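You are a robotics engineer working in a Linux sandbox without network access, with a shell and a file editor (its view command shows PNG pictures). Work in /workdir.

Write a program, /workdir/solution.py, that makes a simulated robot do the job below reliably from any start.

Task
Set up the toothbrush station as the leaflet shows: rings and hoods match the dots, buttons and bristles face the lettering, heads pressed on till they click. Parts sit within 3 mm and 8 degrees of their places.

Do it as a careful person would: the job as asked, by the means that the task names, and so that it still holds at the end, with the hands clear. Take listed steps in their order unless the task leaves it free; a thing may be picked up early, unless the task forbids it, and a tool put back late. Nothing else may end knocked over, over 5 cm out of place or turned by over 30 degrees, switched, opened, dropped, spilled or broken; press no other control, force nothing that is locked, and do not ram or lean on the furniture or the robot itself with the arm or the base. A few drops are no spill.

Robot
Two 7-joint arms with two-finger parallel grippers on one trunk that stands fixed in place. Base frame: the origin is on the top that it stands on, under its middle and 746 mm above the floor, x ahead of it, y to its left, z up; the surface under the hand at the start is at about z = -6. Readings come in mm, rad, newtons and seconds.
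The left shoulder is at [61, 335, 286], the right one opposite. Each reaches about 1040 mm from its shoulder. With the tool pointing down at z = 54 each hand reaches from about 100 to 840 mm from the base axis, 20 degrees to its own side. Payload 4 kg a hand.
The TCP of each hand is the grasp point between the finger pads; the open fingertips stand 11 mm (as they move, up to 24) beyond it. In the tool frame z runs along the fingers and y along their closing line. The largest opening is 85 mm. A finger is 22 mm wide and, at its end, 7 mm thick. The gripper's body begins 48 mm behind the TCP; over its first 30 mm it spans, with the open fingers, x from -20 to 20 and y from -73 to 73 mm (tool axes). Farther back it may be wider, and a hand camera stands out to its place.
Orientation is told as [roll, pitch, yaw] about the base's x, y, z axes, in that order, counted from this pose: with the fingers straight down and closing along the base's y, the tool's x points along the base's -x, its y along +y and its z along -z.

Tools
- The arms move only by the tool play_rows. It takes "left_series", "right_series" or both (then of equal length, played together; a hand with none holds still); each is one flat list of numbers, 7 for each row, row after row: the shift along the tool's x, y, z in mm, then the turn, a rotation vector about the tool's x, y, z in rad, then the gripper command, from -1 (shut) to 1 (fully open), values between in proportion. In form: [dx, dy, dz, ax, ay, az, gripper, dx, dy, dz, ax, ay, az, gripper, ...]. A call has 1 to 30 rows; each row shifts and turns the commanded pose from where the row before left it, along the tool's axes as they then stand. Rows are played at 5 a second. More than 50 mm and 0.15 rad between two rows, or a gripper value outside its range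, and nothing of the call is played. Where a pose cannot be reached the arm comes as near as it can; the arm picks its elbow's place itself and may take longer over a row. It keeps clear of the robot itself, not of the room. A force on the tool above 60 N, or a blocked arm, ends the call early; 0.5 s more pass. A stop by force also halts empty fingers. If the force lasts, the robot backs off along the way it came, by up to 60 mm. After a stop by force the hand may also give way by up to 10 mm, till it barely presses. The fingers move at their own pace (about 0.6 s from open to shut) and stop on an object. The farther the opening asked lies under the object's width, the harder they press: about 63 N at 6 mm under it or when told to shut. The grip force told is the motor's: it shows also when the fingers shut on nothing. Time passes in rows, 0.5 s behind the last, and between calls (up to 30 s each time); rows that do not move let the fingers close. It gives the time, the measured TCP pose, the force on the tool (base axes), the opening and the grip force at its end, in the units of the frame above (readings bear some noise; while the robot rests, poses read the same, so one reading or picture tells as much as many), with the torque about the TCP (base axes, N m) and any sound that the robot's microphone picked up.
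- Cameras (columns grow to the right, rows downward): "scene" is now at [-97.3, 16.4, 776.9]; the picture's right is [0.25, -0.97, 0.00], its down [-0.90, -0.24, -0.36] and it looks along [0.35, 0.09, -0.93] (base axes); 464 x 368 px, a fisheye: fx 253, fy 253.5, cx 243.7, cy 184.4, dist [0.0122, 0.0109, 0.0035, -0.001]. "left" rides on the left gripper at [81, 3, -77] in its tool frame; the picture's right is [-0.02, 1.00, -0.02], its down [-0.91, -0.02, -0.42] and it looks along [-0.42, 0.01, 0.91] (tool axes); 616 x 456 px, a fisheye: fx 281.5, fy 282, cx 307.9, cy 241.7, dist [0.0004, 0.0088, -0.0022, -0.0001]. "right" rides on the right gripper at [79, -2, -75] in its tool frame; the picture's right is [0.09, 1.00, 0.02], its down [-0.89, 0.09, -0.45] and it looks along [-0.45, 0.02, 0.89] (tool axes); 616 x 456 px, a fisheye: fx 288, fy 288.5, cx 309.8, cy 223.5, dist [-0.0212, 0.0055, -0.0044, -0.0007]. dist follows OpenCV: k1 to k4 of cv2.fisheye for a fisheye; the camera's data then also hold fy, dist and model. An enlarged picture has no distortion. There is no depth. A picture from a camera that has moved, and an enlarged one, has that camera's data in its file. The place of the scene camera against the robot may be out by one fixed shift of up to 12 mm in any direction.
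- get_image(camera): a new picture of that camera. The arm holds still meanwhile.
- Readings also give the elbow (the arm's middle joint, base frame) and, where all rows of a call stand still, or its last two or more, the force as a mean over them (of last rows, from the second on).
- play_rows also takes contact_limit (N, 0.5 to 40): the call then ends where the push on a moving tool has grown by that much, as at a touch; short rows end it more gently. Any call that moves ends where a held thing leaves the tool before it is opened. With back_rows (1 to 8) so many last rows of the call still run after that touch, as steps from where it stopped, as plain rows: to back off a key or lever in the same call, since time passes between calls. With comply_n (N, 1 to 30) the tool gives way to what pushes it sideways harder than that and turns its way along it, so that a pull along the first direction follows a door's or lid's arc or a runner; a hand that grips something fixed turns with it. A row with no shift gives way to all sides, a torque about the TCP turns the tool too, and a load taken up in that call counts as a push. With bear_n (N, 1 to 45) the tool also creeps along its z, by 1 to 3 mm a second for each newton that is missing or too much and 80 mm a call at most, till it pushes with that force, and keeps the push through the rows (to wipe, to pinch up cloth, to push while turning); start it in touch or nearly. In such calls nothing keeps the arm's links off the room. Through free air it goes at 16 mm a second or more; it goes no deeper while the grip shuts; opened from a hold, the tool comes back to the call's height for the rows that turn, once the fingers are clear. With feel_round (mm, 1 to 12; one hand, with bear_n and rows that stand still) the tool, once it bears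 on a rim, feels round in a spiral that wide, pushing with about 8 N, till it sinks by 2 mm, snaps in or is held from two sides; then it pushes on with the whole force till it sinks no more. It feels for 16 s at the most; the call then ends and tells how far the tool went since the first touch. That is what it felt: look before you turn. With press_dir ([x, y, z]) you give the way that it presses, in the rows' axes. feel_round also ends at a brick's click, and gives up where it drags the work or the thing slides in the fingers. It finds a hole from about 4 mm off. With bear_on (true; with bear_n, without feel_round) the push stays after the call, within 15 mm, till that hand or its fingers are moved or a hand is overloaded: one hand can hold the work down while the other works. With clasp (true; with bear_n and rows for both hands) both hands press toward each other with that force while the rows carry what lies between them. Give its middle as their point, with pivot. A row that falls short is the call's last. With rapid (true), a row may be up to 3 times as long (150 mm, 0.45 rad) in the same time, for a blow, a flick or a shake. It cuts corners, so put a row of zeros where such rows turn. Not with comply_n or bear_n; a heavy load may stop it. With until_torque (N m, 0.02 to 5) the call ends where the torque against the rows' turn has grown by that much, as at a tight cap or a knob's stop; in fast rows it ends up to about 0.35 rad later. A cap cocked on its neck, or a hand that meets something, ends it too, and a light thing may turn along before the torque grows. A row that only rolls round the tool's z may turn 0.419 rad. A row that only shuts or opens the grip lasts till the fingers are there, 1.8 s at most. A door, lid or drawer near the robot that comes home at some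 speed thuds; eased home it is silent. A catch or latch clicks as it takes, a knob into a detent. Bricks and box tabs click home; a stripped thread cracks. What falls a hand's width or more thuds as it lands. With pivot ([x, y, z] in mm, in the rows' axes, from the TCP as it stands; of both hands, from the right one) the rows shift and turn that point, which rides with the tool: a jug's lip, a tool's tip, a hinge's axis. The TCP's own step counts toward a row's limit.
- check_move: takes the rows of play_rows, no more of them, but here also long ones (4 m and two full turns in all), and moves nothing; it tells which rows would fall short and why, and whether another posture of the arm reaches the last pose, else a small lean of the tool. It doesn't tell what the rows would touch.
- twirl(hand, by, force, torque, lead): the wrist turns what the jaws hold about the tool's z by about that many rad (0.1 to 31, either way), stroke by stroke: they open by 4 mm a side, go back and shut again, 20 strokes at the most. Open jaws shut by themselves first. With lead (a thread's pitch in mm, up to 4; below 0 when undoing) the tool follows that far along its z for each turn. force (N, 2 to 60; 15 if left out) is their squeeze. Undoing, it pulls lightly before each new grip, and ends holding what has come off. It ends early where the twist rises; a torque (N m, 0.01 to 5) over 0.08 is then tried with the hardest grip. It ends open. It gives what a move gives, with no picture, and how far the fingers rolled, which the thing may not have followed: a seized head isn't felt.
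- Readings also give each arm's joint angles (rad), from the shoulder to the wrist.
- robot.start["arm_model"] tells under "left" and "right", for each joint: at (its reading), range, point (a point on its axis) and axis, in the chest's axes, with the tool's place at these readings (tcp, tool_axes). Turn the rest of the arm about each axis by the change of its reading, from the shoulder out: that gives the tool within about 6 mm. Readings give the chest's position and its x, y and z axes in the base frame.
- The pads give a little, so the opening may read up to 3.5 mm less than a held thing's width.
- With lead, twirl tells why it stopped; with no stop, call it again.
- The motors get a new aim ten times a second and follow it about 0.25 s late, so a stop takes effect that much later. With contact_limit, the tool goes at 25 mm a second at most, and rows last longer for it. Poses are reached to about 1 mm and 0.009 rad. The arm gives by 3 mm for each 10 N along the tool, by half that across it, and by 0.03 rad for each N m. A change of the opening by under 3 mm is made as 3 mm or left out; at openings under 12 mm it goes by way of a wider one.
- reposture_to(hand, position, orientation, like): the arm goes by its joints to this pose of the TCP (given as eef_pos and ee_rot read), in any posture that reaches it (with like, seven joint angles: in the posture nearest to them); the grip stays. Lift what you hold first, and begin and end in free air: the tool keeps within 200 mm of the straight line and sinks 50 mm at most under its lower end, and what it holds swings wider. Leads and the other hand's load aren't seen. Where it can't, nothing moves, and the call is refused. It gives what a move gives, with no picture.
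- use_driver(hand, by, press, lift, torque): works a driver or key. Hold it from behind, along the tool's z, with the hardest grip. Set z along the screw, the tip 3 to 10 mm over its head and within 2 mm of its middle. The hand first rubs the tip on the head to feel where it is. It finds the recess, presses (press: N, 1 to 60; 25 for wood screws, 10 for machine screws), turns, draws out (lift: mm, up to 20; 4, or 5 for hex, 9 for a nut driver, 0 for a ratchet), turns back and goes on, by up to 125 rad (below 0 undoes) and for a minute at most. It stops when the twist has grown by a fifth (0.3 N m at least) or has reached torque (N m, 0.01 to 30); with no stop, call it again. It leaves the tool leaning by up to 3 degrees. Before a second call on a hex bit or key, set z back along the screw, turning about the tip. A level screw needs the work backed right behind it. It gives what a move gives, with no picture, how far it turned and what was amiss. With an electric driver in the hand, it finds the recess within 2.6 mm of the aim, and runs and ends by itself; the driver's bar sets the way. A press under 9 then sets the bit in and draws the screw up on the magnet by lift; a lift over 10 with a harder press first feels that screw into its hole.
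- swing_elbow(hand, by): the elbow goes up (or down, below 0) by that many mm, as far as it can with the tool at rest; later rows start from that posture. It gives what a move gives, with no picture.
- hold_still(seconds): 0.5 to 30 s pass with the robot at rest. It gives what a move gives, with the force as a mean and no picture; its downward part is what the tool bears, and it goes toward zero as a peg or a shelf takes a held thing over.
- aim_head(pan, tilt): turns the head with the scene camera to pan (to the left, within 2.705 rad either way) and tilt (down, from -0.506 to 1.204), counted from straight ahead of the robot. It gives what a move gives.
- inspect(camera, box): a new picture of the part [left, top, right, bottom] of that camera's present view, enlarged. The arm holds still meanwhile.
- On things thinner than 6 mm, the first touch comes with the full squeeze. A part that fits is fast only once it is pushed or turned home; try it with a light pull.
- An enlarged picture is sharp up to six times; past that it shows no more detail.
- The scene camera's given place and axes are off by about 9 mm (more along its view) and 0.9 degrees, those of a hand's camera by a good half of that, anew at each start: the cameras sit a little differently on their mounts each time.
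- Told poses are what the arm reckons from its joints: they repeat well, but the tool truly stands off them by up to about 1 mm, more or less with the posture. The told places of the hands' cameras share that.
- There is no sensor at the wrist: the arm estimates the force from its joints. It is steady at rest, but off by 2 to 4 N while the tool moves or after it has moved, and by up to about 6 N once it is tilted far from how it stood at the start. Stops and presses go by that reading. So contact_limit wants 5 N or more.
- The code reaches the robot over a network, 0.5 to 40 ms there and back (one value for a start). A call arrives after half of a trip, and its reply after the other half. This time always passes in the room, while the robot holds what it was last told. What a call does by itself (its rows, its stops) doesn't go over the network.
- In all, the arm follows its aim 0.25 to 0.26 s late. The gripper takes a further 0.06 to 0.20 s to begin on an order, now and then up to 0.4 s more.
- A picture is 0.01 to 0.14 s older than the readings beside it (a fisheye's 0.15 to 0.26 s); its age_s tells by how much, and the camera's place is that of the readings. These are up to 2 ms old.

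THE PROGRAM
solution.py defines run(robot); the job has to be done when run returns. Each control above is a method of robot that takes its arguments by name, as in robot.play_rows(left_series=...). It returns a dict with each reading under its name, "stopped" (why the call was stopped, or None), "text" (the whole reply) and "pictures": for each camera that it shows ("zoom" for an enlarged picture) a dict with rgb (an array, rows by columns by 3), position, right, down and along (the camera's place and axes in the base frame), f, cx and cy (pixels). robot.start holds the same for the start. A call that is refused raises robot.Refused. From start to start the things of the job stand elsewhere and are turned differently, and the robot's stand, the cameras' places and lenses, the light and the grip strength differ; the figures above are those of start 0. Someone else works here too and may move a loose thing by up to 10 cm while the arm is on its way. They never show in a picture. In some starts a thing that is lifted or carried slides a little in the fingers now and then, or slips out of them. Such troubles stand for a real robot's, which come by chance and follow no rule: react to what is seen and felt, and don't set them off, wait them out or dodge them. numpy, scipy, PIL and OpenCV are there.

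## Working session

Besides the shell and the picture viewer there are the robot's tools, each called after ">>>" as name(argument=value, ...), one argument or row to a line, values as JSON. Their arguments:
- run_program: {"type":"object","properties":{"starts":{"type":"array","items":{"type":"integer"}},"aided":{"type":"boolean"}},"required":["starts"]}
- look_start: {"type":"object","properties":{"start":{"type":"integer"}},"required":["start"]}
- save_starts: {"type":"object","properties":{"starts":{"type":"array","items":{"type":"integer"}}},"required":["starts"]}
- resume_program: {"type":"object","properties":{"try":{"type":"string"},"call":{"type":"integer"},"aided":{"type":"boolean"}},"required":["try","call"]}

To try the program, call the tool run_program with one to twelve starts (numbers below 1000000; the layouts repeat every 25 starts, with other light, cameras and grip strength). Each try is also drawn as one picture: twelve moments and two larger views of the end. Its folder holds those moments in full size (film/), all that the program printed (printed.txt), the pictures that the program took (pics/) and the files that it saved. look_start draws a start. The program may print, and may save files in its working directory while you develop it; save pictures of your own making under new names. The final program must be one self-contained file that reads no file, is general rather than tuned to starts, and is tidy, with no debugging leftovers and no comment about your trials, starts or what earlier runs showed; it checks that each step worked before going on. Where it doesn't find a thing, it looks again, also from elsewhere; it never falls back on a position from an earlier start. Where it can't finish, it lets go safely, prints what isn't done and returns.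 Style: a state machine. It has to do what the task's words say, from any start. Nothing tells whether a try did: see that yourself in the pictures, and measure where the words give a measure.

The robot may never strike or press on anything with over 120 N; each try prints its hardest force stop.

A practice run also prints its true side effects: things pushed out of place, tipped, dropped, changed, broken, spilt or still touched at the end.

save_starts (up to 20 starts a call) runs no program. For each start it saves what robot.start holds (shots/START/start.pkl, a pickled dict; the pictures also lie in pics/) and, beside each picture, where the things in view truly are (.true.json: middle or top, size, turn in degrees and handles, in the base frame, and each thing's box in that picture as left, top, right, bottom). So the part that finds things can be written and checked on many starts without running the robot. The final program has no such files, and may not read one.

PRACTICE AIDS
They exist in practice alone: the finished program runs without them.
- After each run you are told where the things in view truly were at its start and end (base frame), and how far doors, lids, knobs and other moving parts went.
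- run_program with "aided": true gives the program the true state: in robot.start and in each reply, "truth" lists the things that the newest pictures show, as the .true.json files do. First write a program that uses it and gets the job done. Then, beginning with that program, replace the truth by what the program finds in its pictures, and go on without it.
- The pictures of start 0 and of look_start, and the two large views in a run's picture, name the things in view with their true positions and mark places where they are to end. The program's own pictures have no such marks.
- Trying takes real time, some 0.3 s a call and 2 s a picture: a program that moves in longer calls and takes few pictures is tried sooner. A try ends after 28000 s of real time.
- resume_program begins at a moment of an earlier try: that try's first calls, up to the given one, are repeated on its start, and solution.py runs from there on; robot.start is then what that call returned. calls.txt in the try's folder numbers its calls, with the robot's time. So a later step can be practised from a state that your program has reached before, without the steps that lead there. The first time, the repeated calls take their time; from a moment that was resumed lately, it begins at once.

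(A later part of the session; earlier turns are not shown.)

View /workdir/pics/a.png

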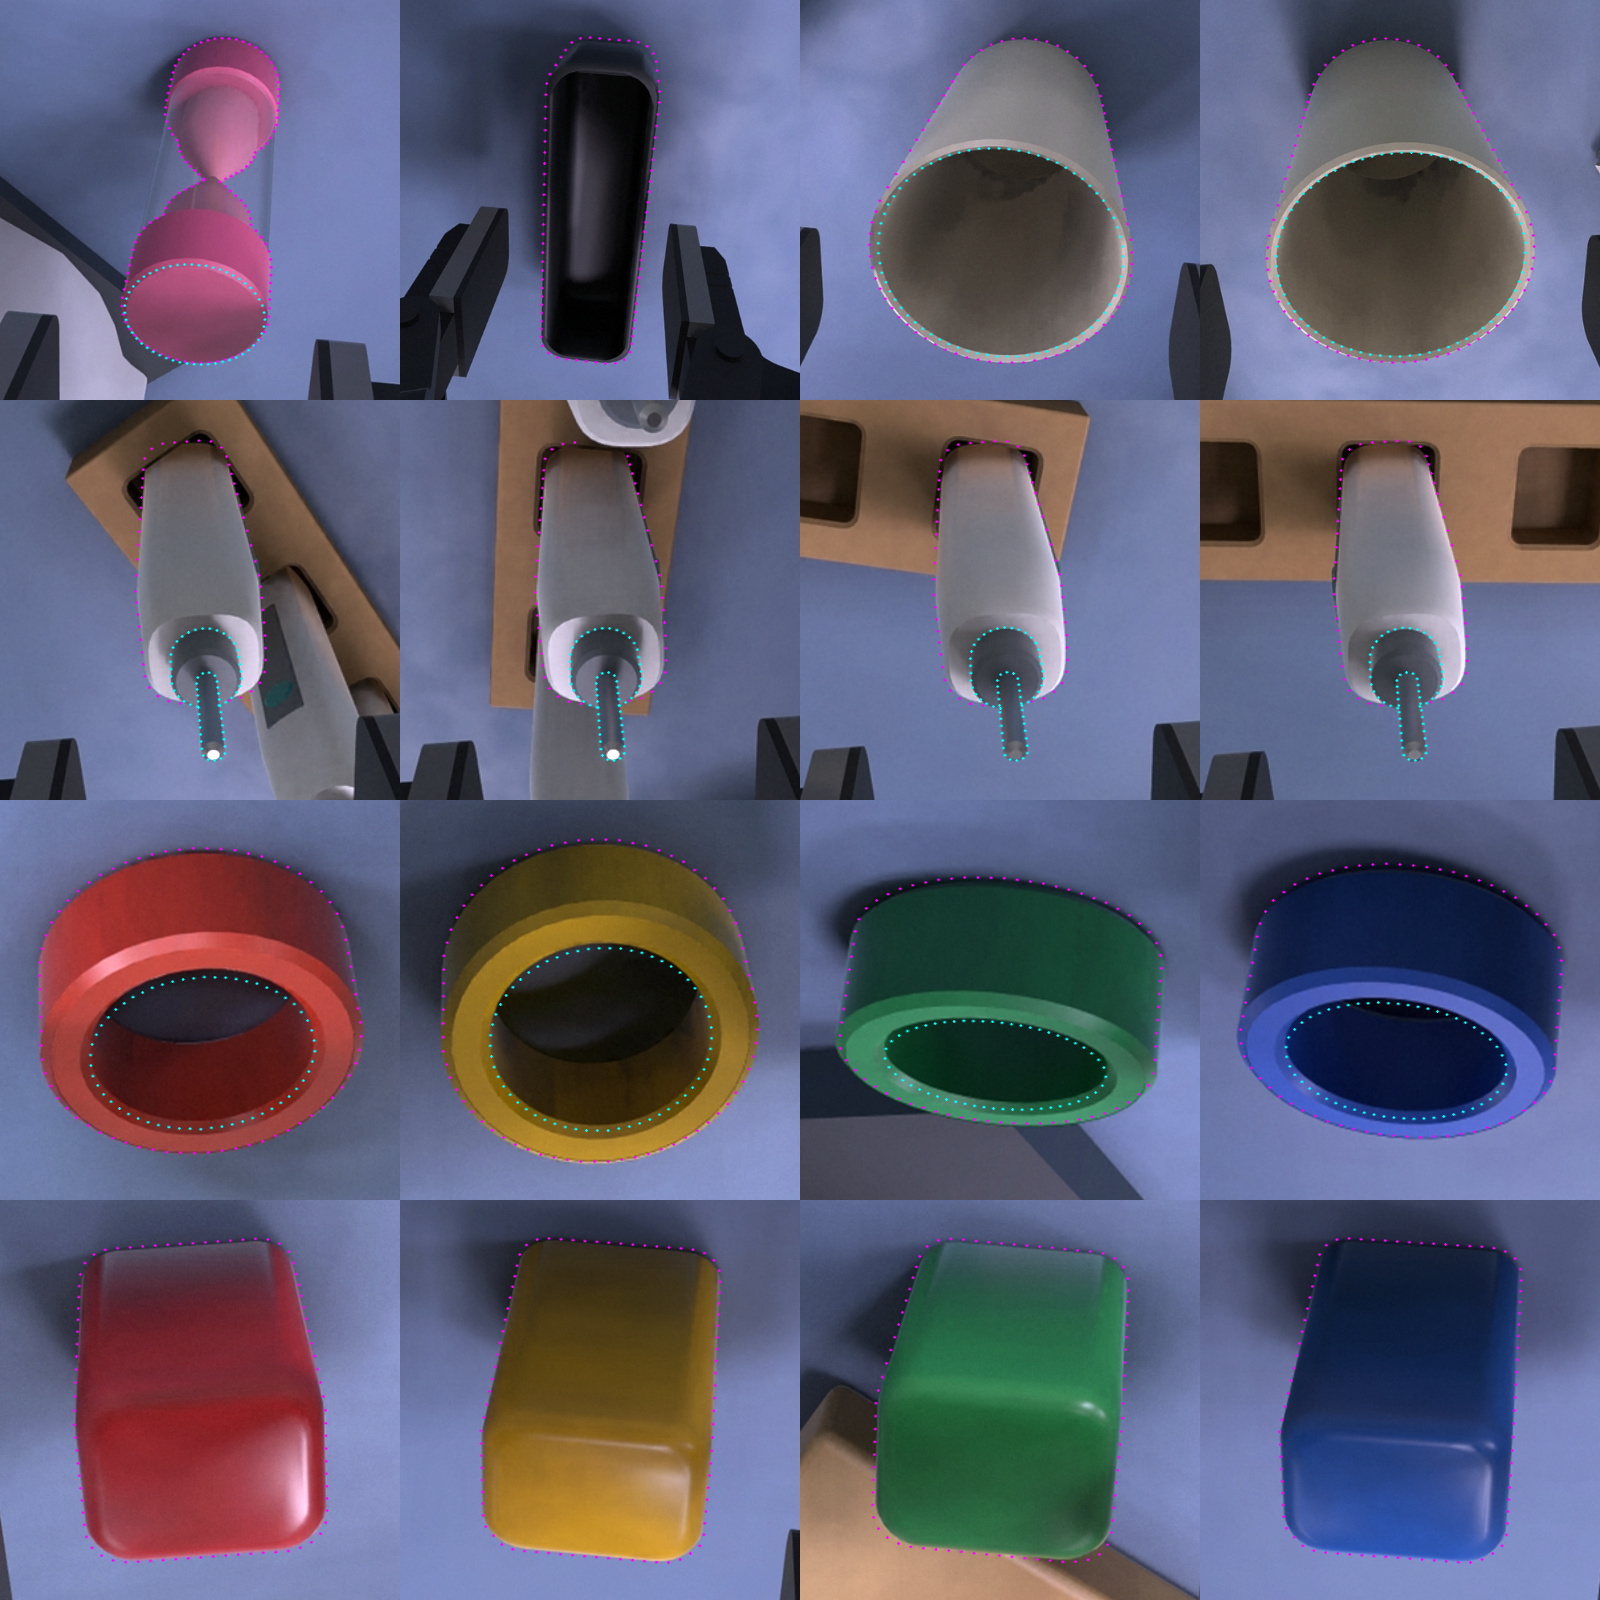

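```bash
cd /workdir && ls . src dev runs && wc -l src/*.py && cat src/a_geometry.py src/b_shapes.py
```

```text
.:
build.py
dev
mont.py
pics
runs
shots
solution.py
src
start0

dev:
base0.py
cal0.pkl
cal1.pkl
cal1.py
cal2.pkl
cal3.pkl
cal4.pkl
cal5.pkl
cal6.pkl
cal7.pkl
cal8.pkl
cal9.pkl
e1.py
e2.py
e3.py
e4.py
e5.py
e6.py
e7.py
hook.py
lib.py
meas.py
meas2.py
meas3.py
pk.py
show.py
t1.py
t2.py
t3.py
t4.py

runs:
002_start3
003_start3
004_start3
005_start3
007_start0
007_start1
007_start2
007_start3
007_start4
007_start5
007_start6
007_start7
007_start8
007_start9
008_start2
008_start7
009_start0
009_start1
009_start2
009_start27
009_start3
009_start5
010_start2
010_start7
010_start8
011_start7
012_start7
013_start7
014_start7

src:
a_geometry.py
b_shapes.py
c_view.py
d_station.py
e_fit.py
g_hand.py
h_arm.py
i_plan.py
  116 src/a_geometry.py
  139 src/b_shapes.py
  115 src/c_view.py
  111 src/d_station.py
  123 src/e_fit.py
   51 src/g_hand.py
  143 src/h_arm.py
  141 src/i_plan.py
  939 total
"""Sets up the toothbrush station: timer and tray, beakers, handles, rings, heads, hoods.

Lengths are in mm, angles in rad, poses are 4x4 matrices in the base frame. A part's own frame
has its origin in the middle of its foot, z up and its front (button, bristles) toward -y.
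"""
import collections
import copy
import functools
import itertools

import cv2
import numpy as np
from scipy.optimize import least_squares
from scipy.spatial import ConvexHull
from scipy.spatial.transform import Rotation

# ---------------------------------------------------------------- geometry

X, Y, Z = np.eye(3)


def turn(vector):
    """The pose that turns by a rotation vector."""
    pose = np.eye(4)
    pose[:3, :3] = cv2.Rodrigues(np.array(vector, float))[0]
    return pose


def shift(vector):
    pose = np.eye(4)
    pose[:3, 3] = vector
    return pose


def standing(position, yaw=0.0):
    return shift(position) @ turn(Z * yaw)


def at_height(pose, z):
    return shift(Z * (z - pose[2, 3])) @ pose


def inverse(pose):
    back = np.eye(4)
    back[:3, :3] = pose[:3, :3].T
    back[:3, 3] = -pose[:3, 3] @ pose[:3, :3]
    return back


def apply(pose, points):
    return np.asarray(points, float) @ pose[:3, :3].T + pose[:3, 3]


def rotvec(pose):
    return Rotation.from_matrix(pose[:3, :3]).as_rotvec()


def heading(vector):
    return float(np.arctan2(vector[1], vector[0]))


def yaw_of(pose):
    return heading(pose[:, 0])


def lean_of(pose):
    return float(np.arccos(np.clip(pose[2, 2], -1, 1)))


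def wrap(angle, period=2 * np.pi):
    return (angle + period / 2) % period - period / 2


def norm(vectors):
    return np.linalg.norm(vectors, axis=-1)


def unit(vectors):
    return vectors / np.maximum(norm(vectors), 1e-9)[..., None]


def outline(z, half_x, half_y=None, corner=None, at=(0.0, 0.0), steps=7):
    """Points round a level rounded rectangle; round a circle if only half_x is given."""
    if half_y is None:
        half_y = corner = half_x
    points = []
    for quarter, (sx, sy) in enumerate(((1, 1), (-1, 1), (-1, -1), (1, -1))):
        for angle in (quarter + np.linspace(0, 1, steps + 1)) * np.pi / 2:
            points.append((at[0] + sx * (half_x - corner) + corner * np.cos(angle),
                           at[1] + sy * (half_y - corner) + corner * np.sin(angle), z))
    points = np.array(points)
    return points[norm(points - np.roll(points, 1, 0)) > 1e-6]


def corners(xs, ys, zs):
    return np.array(list(itertools.product(xs, ys, zs)), float)


def grid(xs, ys, z):
    """Points of a level plane, indexed [y, x]."""
    gx, gy = np.meshgrid(xs, ys)
    return np.stack([gx, gy, np.full(gx.shape, float(z))], -1)


def peaks(score, radius, floor, most):
    """Indices of the highest local maxima of a map, the best first."""
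    score = score.astype(np.float32)
    size = 2 * radius + 1
    top = (score >= cv2.dilate(score, np.ones((size, size), np.uint8))) & (score > floor)
    found = []
    for index in np.argwhere(top)[np.argsort(-score[top])]:
        if all(np.abs(index - other).max() > radius for other in found):
            found.append(index)
            if len(found) == most:
                break
    return [tuple(index) for index in found]
# ---------------------------------------------------------------- the parts' shapes


class Solid:
    """A convex body of one paint."""

    def __init__(self, paint, *points, planes=None):
        self.paint = paint
        self.points = np.vstack(points)
        self.planes = np.unique(ConvexHull(self.points).equations.round(5), axis=0) if planes is None else planes

    def moved(self, pose):
        return Solid(self.paint, apply(pose, self.points), planes=self.planes @ inverse(pose))

    def scaled(self, scale):
        return Solid(self.paint, self.points * scale, planes=self.planes * [1, 1, 1, scale])

    def skin(self, spacing):
        """Points all over the surface."""
        patches = [self.points]
        for triangle in self.points[ConvexHull(self.points).simplices]:
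            count = int(2 * norm(triangle - np.roll(triangle, 1, 0)).max() / spacing) + 1
            weights = [(i, j, count - i - j) for i in range(count + 1) for j in range(count + 1 - i)]
            patches.append(np.array(weights) @ triangle / count)
        points = np.vstack(patches)
        return points[np.unique((points // spacing).astype(int), axis=0, return_index=True)[1]]

    def hides(self, points, eye, margin=0.0):
        """Which points are out of the eye's sight behind this body, grown by margin."""
        height = points @ self.planes[:, :3].T + self.planes[:, 3] - margin
        rise = (eye - points) @ self.planes[:, :3].T
        rise[np.abs(rise) < 1e-9] = 1e-9
        crossing = -height / rise
        enter = np.where(rise < 0, crossing, 0.0).max(-1)
        leave = np.where(rise > 0, crossing, 1.0).min(-1)
        return np.maximum(enter, 0.0) < np.minimum(leave, 1.0)


class Shape:
    """Solids, and marks: closed curves on the surface, each with the direction that it faces."""

    def __init__(self, solids, marks=()):
        self.solids = solids
        self.marks = marks
        self.points = np.vstack([solid.points for solid in solids])
        self.middle = (self.points.min(0) + self.points.max(0)) / 2
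        self.radius = norm(self.points - self.middle).max()

    def scaled(self, scale):
        return Shape([solid.scaled(scale) for solid in self.solids],
                     [(curve * scale, facing) for curve, facing in self.marks])


def lathe(paint, *profile):
    """A round solid through (z, radius) sections."""
    return Solid(paint, *(outline(z, radius) for z, radius in profile))


def loft(paint, *sections):
    """A solid through (z, half x, half y, corner radius) sections."""
    return Solid(paint, *(outline(*section, steps=4) for section in sections))


def on_front(y, z, *size):
    """A mark on a face that looks toward -y."""
    return outline(y, *size, at=(0, z))[:, [0, 2, 1]], -Y


STATION_TOP = 34.0
WELL_FLOOR = 12.0
COLUMNS = (-75.0, -25.0, 25.0, 75.0)
SOCKET_Y = 28.0
DOTS = np.array([(x, -2.0, STATION_TOP + 0.4) for x in COLUMNS])
DOT_RADIUS = 7.5
WELLS = ([("timer", (72, -37), (14.1,)), ("tray", (-30, -37), (57, 18, 10))]
         + [("beaker", (x, 0), (26.5,)) for x in (135, -135)]
         + [("handle", (x, SOCKET_Y), (15.1, 16.6, 9.1)) for x in COLUMNS[::-1]])
RACK_SOCKETS = np.array([(x, 0.0, 6.0) for x in (-84, -28, 28, 84)])

SHAPES = {
    "timer": Shape([lathe("pink", (0, 11), (1, 12), (13, 12), (13.7, 11.3)),
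                    lathe("pink", (58.3, 11.3), (59, 12), (71, 12), (72, 11)),
                    lathe("pink", (13.7, 8), (24, 8), (36, 1)), lathe("pink", (36, 1), (48, 8), (58.3, 8))],
                   [(outline(72, 11.4), Z)]),
    "tray": Shape([loft("black", (0, 53.5, 14.5, 6.5), (1.5, 55, 16, 8), (34, 55, 16, 8))]),
    "beaker": Shape([lathe("cream", (0, 21.7), (2, 23.4), (78, 27))], [(outline(78, 25.2), Z)]),
    "handle": Shape([loft("white", (0, 11, 12.5, 6), (2, 13, 14.5, 8), (102, 13, 14.5, 8), (126, 11.5, 12.8, 7.5),
                          (128, 10.6, 11.7, 7)),
                     lathe("collar", (128, 7), (135.7, 7), (137, 5.7)),
                     lathe("steel", (137, 2), (160, 2), (161, 1))],
                    [on_front(-14.7, 68, 7, 28, 3), on_front(-15.5, 85, 5)]),
    "ring": Shape([lathe("own", (0, 10.7), (8.2, 10.7), (8.8, 10.1))], [(outline(8.8, 7.5), Z), (outline(0, 8), -Z)]),
    "head": Shape([lathe("white", (0, 8.5), (4, 8.5), (14, 6.4)),
                   lathe("white", (14, 6.4), (31, 5.4), (52, 3.3), (55, 3.3)),
                   loft("white", (55, 5, 2.8, 1), (56, 5.8, 3.5, 1.5), (76.3, 5.8, 3.5, 1.5), (77.3, 5, 2.8, 1)),
                   Solid("white", corners((-5.3, 5.3), (-12, -3), (56.5, 76)))]),
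    "hood": Shape([loft("own", (0, 9.6, 11.2, 3.5), (27, 9.6, 11.2, 3.5), (29, 8.2, 9.8, 2.5))],
                  [(outline(0, 7.9, 9.6, 2), -Z)]),
    "station": Shape([loft("grey", (0, 170, 62, 3), (STATION_TOP, 170, 62, 3))],
                     [(outline(z, DOT_RADIUS, at=(x, y)), Z) for x, y, z in DOTS]
                     + [(outline(STATION_TOP, *size, at=at), Z) for _, at, size in WELLS]),
    "rack": Shape([loft("wood", (0, 118, 29.5, 1), (25, 118, 29.5, 1))],
                  [(outline(25, 16.5, 18, 4, at=at), Z) for at in RACK_SOCKETS]),
    "board": Shape([loft("wood", (0, 110, 75, 1), (10, 110, 75, 1))]),
}


class Thing:
    """A part or a piece of the surroundings, where it is believed to be."""

    def __init__(self, kind, scale, pose, colour=None):
        self.kind = kind
        self.scale = scale
        self.pose = pose
        self.colour = colour
        self.shape = SHAPES[kind].scaled(scale)
        self.paint = colour or self.shape.solids[0].paint

    def __str__(self):
        return f"{self.colour} {self.kind}" if self.colour else self.kind

    def at(self, pose):
        """The same thing at another pose."""
        twin = copy.copy(self)
        twin.pose = pose
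        return twin

    @property
    def middle(self):
        return apply(self.pose, self.shape.middle)

    def point(self, nominal):
        return apply(self.pose, np.asarray(nominal, float) * self.scale)

    def points(self):
        return apply(self.pose, self.shape.points)

    def solids(self):
        return [solid.moved(self.pose) for solid in self.shape.solids]
```

```bash
cd /workdir && cat src/c_view.py src/d_station.py src/e_fit.py
```

```text
# ---------------------------------------------------------------- pictures

# Vivid paints: hue and its spread in degrees, least saturation.
HUES = {"red": (-12, 20, 0.5), "yellow": (-76, 13, 0.75), "green": (-142, 33, 0.33), "blue": (130, 24, 0.38),
        "pink": (26, 17, 0.28), "wood": (-50, 16, 0.33)}
# Pale paints: redness, blueness and their spread, range of brightness.
GREYS = {"white": (0.07, -0.06, 0.11, -1.0, 2.0), "cream": (0.11, -0.27, 0.17, -1.7, 2.0),
         "black": (0.05, -0.02, 0.17, -9.0, -0.8)}


def sample(image, pixels):
    """Interpolates an image at pixels[..., (column, row)]; zero outside of it."""
    flat = np.asarray(pixels, np.float32).reshape(-1, 2)
    count = len(flat)
    padded = np.zeros((count // 1024 + 1, 1024, 2), np.float32)
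    padded.reshape(-1, 2)[:count] = np.clip(flat, -9, 9999)
    values = cv2.remap(image, padded, None, cv2.INTER_LINEAR)
    return values.reshape(-1, *image.shape[2:])[:count].reshape(np.shape(pixels)[:-1] + image.shape[2:])


def tone_of(rgb):
    """Logarithmic colour: redness and blueness against green, and brightness."""
    level = np.log(np.asarray(rgb, np.float32) + 6)
    return np.stack([level[..., 0] - level[..., 1], level[..., 2] - level[..., 1], level.mean(-1)], -1)


def ramp(value, zero, one):
    return np.clip((value - zero) / (one - zero), 0, 1)


def likeness(tone, paint):
    """How much tones, counted from that of the station's top, look like a paint."""
    red, blue, light = np.moveaxis(tone, -1, 0)
    if paint in HUES:
        hue, spread, vivid = HUES[paint]
        off = np.abs(wrap(np.degrees(np.arctan2(blue, red)) - hue, 360))
        return ramp(off, spread + 5, spread - 5) * ramp(np.hypot(red, blue), 0.75 * vivid, 1.25 * vivid)
    redness, blueness, spread, too_dark, too_light = GREYS[paint]
    return (ramp(np.hypot(red - redness, blue - blueness), spread + 0.03, spread - 0.03)
            * ramp(light, too_dark - 0.15, too_dark + 0.15) * ramp(light, too_light + 0.15, too_light - 0.15))


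class Camera:
    """What is known of one camera: its lens, the errors of its mount and of its arm, its colour cast."""

    def __init__(self, name, picture):
        self.name = name
        self.focal = np.array([picture["f"], picture["fy"]])
        self.centre = np.array([picture["cx"], picture["cy"]])
        self.distortion = np.array(picture["dist"])
        self.size = np.array(picture["rgb"].shape[1::-1])
        self.correction = np.eye(4)
        self.bias = np.zeros(3)
        self.white = np.zeros(3, np.float32)

    def box(self, points):
        """The square of the fisheye picture round points that are given in the camera's frame."""
        radial = np.maximum(norm(points[:, :2]), 1e-9)
        angle = np.minimum(np.arctan2(radial, points[:, 2]), 1.0)
        bent = angle * (1 + (angle[:, None] ** np.array([2, 4, 6, 8])) @ self.distortion)
        pixels = points[:, :2] * (bent / radial)[:, None] * self.focal + self.centre
        half = np.clip(np.ptp(pixels, axis=0).max() / 2, 30, self.size[1] / 2 - 20)
        middle = np.clip((pixels.min(0) + pixels.max(0)) / 2, half, self.size - half)
        return [float(v) for v in (*(middle - half), *(middle + half))]


def told_pose(picture):
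    pose = shift(picture["position"])
    axes = np.array([picture["right"], picture["down"], picture["along"]]).T
    pose[:3, :3] = Rotation.from_matrix(axes).as_matrix()
    return pose


class View:
    """An enlarged (pinhole) picture. screens are the solids of the robot that stand in it."""

    def __init__(self, camera, picture, screens=()):
        self.camera = camera
        self.told = told_pose(picture)
        self.focal = picture["f"]
        self.centre = np.array([picture["cx"], picture["cy"]])
        self.rgb = cv2.GaussianBlur(picture["rgb"].astype(np.float32), (0, 0), 0.8)
        self.size = np.array(self.rgb.shape[1::-1])
        self.screens = list(screens)
        self.settle()

    def settle(self):
        """Takes over what is now known of the camera."""
        self.pose = shift(self.camera.bias) @ self.told @ self.camera.correction
        self.eye = self.pose[:3, 3]
        lens = np.array([[self.focal, 0, self.centre[0]], [0, self.focal, self.centre[1]], [0, 0, 1]])
        self.matrix = lens @ inverse(self.pose)[:3]
        self.maps = {}
        self.clear = np.ones(self.rgb.shape[:2], np.float32)
        for solid in self.screens:
            cv2.fillConvexPoly(self.clear, cv2.convexHull(self.project(solid.points).astype(np.int32)), 0)

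    def likeness(self, paint):
        """How much each pixel looks like a paint, from 0 to 1."""
        if paint not in self.maps:
            self.maps[paint] = likeness(tone_of(self.rgb) - self.camera.white, paint).astype(np.float32)
        return self.maps[paint]

    def project(self, points):
        image = points @ self.matrix[:, :3].T + self.matrix[:, 3]
        return image[..., :2] / np.maximum(image[..., 2:], 1.0)

    def contains(self, pixels, margin=2):
        return ((pixels >= margin) & (pixels < self.size - 1 - margin)).all(-1)

    def shows(self, points):
        return sample(self.clear, self.project(points)) > 0.5

    def pixels_per_mm(self, points):
        return self.focal / np.maximum(points @ self.matrix[2, :3] + self.matrix[2, 3], 1.0)
# ---------------------------------------------------------------- the station and the cameras' errors

DOT_TONES = {"red": (1.2, -0.1), "yellow": (0.3, -1.3), "green": (-0.8, -0.6), "blue": (-0.4, 0.5)}


class Station:
    def __init__(self, pose, scale):
        self.pose = pose
        self.scale = scale

    def point(self, nominal):
        return apply(self.pose, np.asarray(nominal, float) * self.scale)


def find_station(view, z):
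    """Looks for the row of four coloured dots at about height z. Returns (Station, clearness) or None."""
    step = 2.0
    plane = grid(np.arange(0, 640, step), np.arange(-500, 500, step), z)
    pixels = view.project(plane)
    tone = sample(tone_of(view.rgb), pixels)
    chroma = np.ascontiguousarray(tone[..., :2])
    spot = norm(cv2.GaussianBlur(chroma, (0, 0), 3 / step) - cv2.GaussianBlur(chroma, (0, 0), 8 / step))
    spot *= view.contains(pixels, 8)
    found = peaks(spot, 6, 0.12, 60)
    if len(found) < 4:
        return None
    spots = np.array([plane[index] for index in found])
    best = None
    for first, last in itertools.permutations(spots, 2):
        scale = norm(last - first) / (COLUMNS[-1] - COLUMNS[0])
        if not 0.8 < scale < 1.2:
            continue
        gaps = norm(np.linspace(first, last, 4)[:, None] - spots)
        if gaps.min(1).max() > 4:
            continue
        pose = standing((first + last) / 2, heading(last - first)) @ shift(-DOTS.mean(0) * scale)
        station = Station(pose, scale)

        def brightness(xs):
            points = station.point([(x, SOCKET_Y, STATION_TOP) for x in xs])
            return tone_of(sample(view.rgb, view.project(points)))[:, 2].mean()

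        clearness = brightness((-50, 0, 50)) - brightness(COLUMNS)
        if best is None or clearness > best[1]:
            best = station, clearness
    return best


def read_dot(view, station, index, reach):
    """Where one dot shows within reach of its expected place: (pixel, tone against the top) or None."""
    step = 0.4
    span = np.arange(-(reach + DOT_RADIUS + 2), reach + DOT_RADIUS + 2, step)
    plane = station.point(grid(span, span, 0) + DOTS[index])
    pixels = view.project(plane)
    if not view.contains(pixels).all():
        return None
    rgb = sample(view.rgb, pixels)
    chroma = tone_of(rgb)[..., :2]
    chroma = chroma - np.median(chroma, (0, 1))
    vivid = cv2.GaussianBlur(norm(chroma), (0, 0), 1.5)
    middle = np.unravel_index(cv2.GaussianBlur(vivid, (0, 0), 4 / step).argmax(), vivid.shape)
    labels = cv2.connectedComponents((vivid > vivid[middle] / 2).astype(np.uint8))[1]
    blob = (labels == labels[middle]).astype(np.uint8)
    brush = cv2.getStructuringElement(cv2.MORPH_ELLIPSE, (11, 11))
    core, wide = cv2.erode(blob, brush) > 0, cv2.dilate(blob, brush)
    around = cv2.dilate(wide, np.ones((5, 5), np.uint8)) > wide
    if vivid[middle] < 0.25 or not core.any() or not around.any():
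        return None
    dot, top = np.median(rgb[core], 0), np.median(rgb[around], 0)
    across = dot - top * (dot @ top) / (top @ top)
    share = np.where(core, 1.0, np.clip((rgb @ across / (dot @ across) - 0.2) / 0.6, 0, 1) * wide)
    centre = (plane * share[..., None]).sum((0, 1)) / share.sum()
    disc = norm(plane - centre) < DOT_RADIUS * station.scale
    if np.abs(share - disc).sum() > 0.2 * disc.sum():
        return None
    return view.project(centre), (tone_of(dot) - tone_of(top))[:2]


def read_dots(views, station, reach):
    """All dots that show clearly, as (view, index, pixel, tone)."""
    seen = ((view, index, read_dot(view, station, index, reach)) for view in views for index in range(4))
    return [(view, index, *dot) for view, index, dot in seen if dot]


def calibrate(sightings, station):
    """Fits the station's pose and size and the cameras' errors to dots seen from many sides.

    Returns the mean misfit in mm."""
    cameras = list({view.camera.name: view.camera for view, *_ in sightings}.values())
    spread = np.array([5.0, 5.0, 7.0, 0.012, 0.012, 0.012])

    def misfit(x):
        station.pose, station.scale = standing(x[:3], x[3]), x[4]
        for camera, error in zip(cameras, x[5:].reshape(-1, 6) * spread):
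            camera.correction = shift(error[:3]) @ turn(error[3:])
        dots = station.point(DOTS)
        gaps = [(view.project(dots[index]) - pixel) / view.pixels_per_mm(dots[index])
                for view, index, pixel, _ in sightings]
        return np.concatenate(gaps + [0.15 * x[5:]])

    first = np.r_[station.pose[:3, 3], yaw_of(station.pose), station.scale, np.zeros(6 * len(cameras))]
    rough = least_squares(misfit, first, x_scale="jac").x
    best = least_squares(misfit, rough, x_scale="jac", loss="soft_l1", f_scale=0.3).x
    return float(norm(misfit(best)[:2 * len(sightings)].reshape(-1, 2)).mean())


def dot_colours(sightings):
    """The colours' names in the order of the station's columns."""
    tones = [np.median([tone for _, at, _, tone in sightings if at == index], 0) for index in range(4)]
    return max(itertools.permutations(DOT_TONES),
               key=lambda names: sum(unit(tone) @ unit(np.array(DOT_TONES[name])) for tone, name in zip(tones, names)))
# ---------------------------------------------------------------- fitting a shape to pictures

Contour = collections.namedtuple("Contour", "points normals painted")


def trace(curve, view):
    """Evenly spaced points round the convex outline of some points, with its outward normals in the picture."""
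    pixels = view.project(curve)
    order = cv2.convexHull(pixels.astype(np.float32), returnPoints=False)[:, 0]
    sides = np.roll(pixels[order], -1, 0) - pixels[order]
    ends = np.cumsum(norm(sides))
    count = int(np.clip(2.5 * np.sqrt(ends[-1]), 8, 140))
    way = (np.arange(count) + 0.5) / count * ends[-1]
    side = np.searchsorted(ends, way)
    share = ((ends[side] - way) / np.maximum(norm(sides[side]), 1e-9))[:, None]
    points = curve[order][side] * share + np.roll(curve[order], -1, 0)[side] * (1 - share)
    return points, unit(sides[side])[:, ::-1] * (1, -1)


def contour(thing, view, blockers=()):
    """The edges of a thing that a view should show; painted tells those that border its main paint."""
    solids = thing.solids()
    curves = [solid.points for solid in solids]
    for curve, facing in thing.shape.marks:
        curve = apply(thing.pose, curve)
        if unit(view.eye - curve.mean(0)) @ thing.pose[:3, :3] @ facing > 0.12:
            curves.append(curve)
    traces = [trace(curve, view) for curve in curves]
    points, normals = (np.vstack(column) for column in zip(*traces))
    owner = np.repeat(np.arange(len(traces)), [len(found) for found, _ in traces])
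    painted = np.isin(owner, [index for index, solid in enumerate(solids) if solid.paint == solids[0].paint])
    pixels = view.project(points)
    seen = view.contains(pixels, 6)
    for index, solid in enumerate(solids if len(solids) > 1 else ()):
        covered = solid.hides(points, view.eye, -0.2)
        if solid.paint == solids[0].paint:
            covered |= painted & solid.hides(points, 2 * points - view.eye, 0.1)
        seen &= ~covered | (owner == index)
    low, high = pixels.min(0), pixels.max(0)
    for solid in (*view.screens, *blockers):
        spread = view.project(solid.points)
        if (spread.min(0) < high).all() and (spread.max(0) > low).all():
            seen[seen] = ~solid.hides(points[seen], view.eye, 0.6)
    return Contour(points[seen], normals[seen], painted[seen])


def edges_near(view, edge, reach):
    """The clearest steps of colour across a contour: their offsets in mm and their strengths from 0 to 1."""
    zoom = view.pixels_per_mm(edge.points)
    span = int(max(reach * zoom.mean(), 3)) + 3
    steps = np.arange(-span, span + 1)
    lines = view.project(edge.points)[:, None] + edge.normals[:, None] * steps[:, None]
    along = edge.normals[:, None, ::-1] * (1.5, -1.5)
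    tone = tone_of(np.mean([sample(view.rgb, lines + side * along) for side in (-1, 0, 1)], 0) + 6)
    change = norm((tone[:, 4:] + tone[:, 3:-1] - tone[:, 1:-3] - tone[:, :-4]) * (1.0, 1.0, 0.5))
    change *= view.contains(lines[:, 2:-2], 4)
    before, here, after = change[:, :-2], change[:, 1:-1], change[:, 2:]
    height = np.where((here > before) & (here >= after), here, 0)
    offsets = steps[3:-3] + 0.5 * (after - before) / np.maximum(2 * here - before - after, 1e-6)
    rows, best = np.arange(len(height))[:, None], np.argsort(-height, 1)[:, :4]
    height = height[rows, best]
    strength = ramp(height, 0.04, 0.14) * np.sqrt(height / np.maximum(height[:, :1], 1e-6))
    return np.where(height > 0, offsets[rows, best], 0) / zoom[:, None], strength


def blur_of(view, edge):
    """How closely, in mm, a contour can be expected to meet the edges in a view."""
    zoom = view.pixels_per_mm(edge.points)
    return np.hypot(0.8 / zoom, 0.2 + view.focal / zoom / 1000)


def fit(thing, views, spread, blockers=(), frame=None, reach=3.0):
    """The thing moved onto the edges in views.

    spread tells how far it may be off: three shifts and three turns, along the axes of frame."""
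    frame = shift(thing.pose[:3, 3]) if frame is None else frame
    spread = np.asarray(spread, float)
    error = np.zeros(6)

    def moved():
        step = error * spread
        return thing.at(frame @ shift(step[:3]) @ turn(step[3:]) @ inverse(frame) @ thing.pose)

    for width in (reach, reach / 2, reach / 4):
        columns = []
        for view in views:
            edge = contour(moved(), view, blockers)
            if len(edge.points) < 6:
                continue
            pixels = view.project(edge.points)
            across = (edge.normals @ view.matrix[:2, :3]
                      - (edge.normals * pixels).sum(1)[:, None] * view.matrix[2, :3]) / view.focal
            lever = np.cross(edge.points - frame[:3, 3], across)
            slopes = np.hstack([across @ frame[:3, :3], lever @ frame[:3, :3]]) * spread
            offsets, strength = edges_near(view, edge, max(width, 1.5))
            columns.append((slopes, offsets + (slopes @ error)[:, None], strength, blur_of(view, edge)))
        if not columns:
            break
        slopes, offsets, strength, blur = (np.concatenate(column) for column in zip(*columns))
        for slack in width * np.array([0.5, 0.5, 0.4, 0.3, 0.25, 0.2]):
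            gaps = offsets - (slopes @ error)[:, None]
            weights = strength * np.exp(-0.5 * gaps ** 2 / (slack ** 2 + blur[:, None] ** 2))
            weights *= 0.25 / (weights.sum(1) + 0.15)[:, None] / blur[:, None] ** 2
            normal = slopes.T @ (slopes * weights.sum(1)[:, None]) + np.eye(6)
            error = np.linalg.solve(normal, slopes.T @ (weights * offsets).sum(1))
    return moved()


def agreement(thing, views, blockers=()):
    """The shares of a thing's visible contour that lie on edges and that have its paint inside."""
    hits, paints = [], []
    for view in views:
        edge = contour(thing, view, blockers)
        if len(edge.points) < 6:
            continue
        offsets, strength = edges_near(view, edge, 1.5)
        blur = blur_of(view, edge)
        hits += list((np.minimum(1.5 * strength, 1) * np.exp(-0.25 * (offsets / blur[:, None]) ** 2)).max(1))
        depth = (blur + 0.7) * view.pixels_per_mm(edge.points)
        if thing.paint in (*HUES, *GREYS):
            inside = view.project(edge.points) - edge.normals * depth[:, None]
            paints += list(sample(view.likeness(thing.paint), inside)[edge.painted])
    return sum(hits) / (len(hits) + 3), sum(paints) / (len(paints) + 3)
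```

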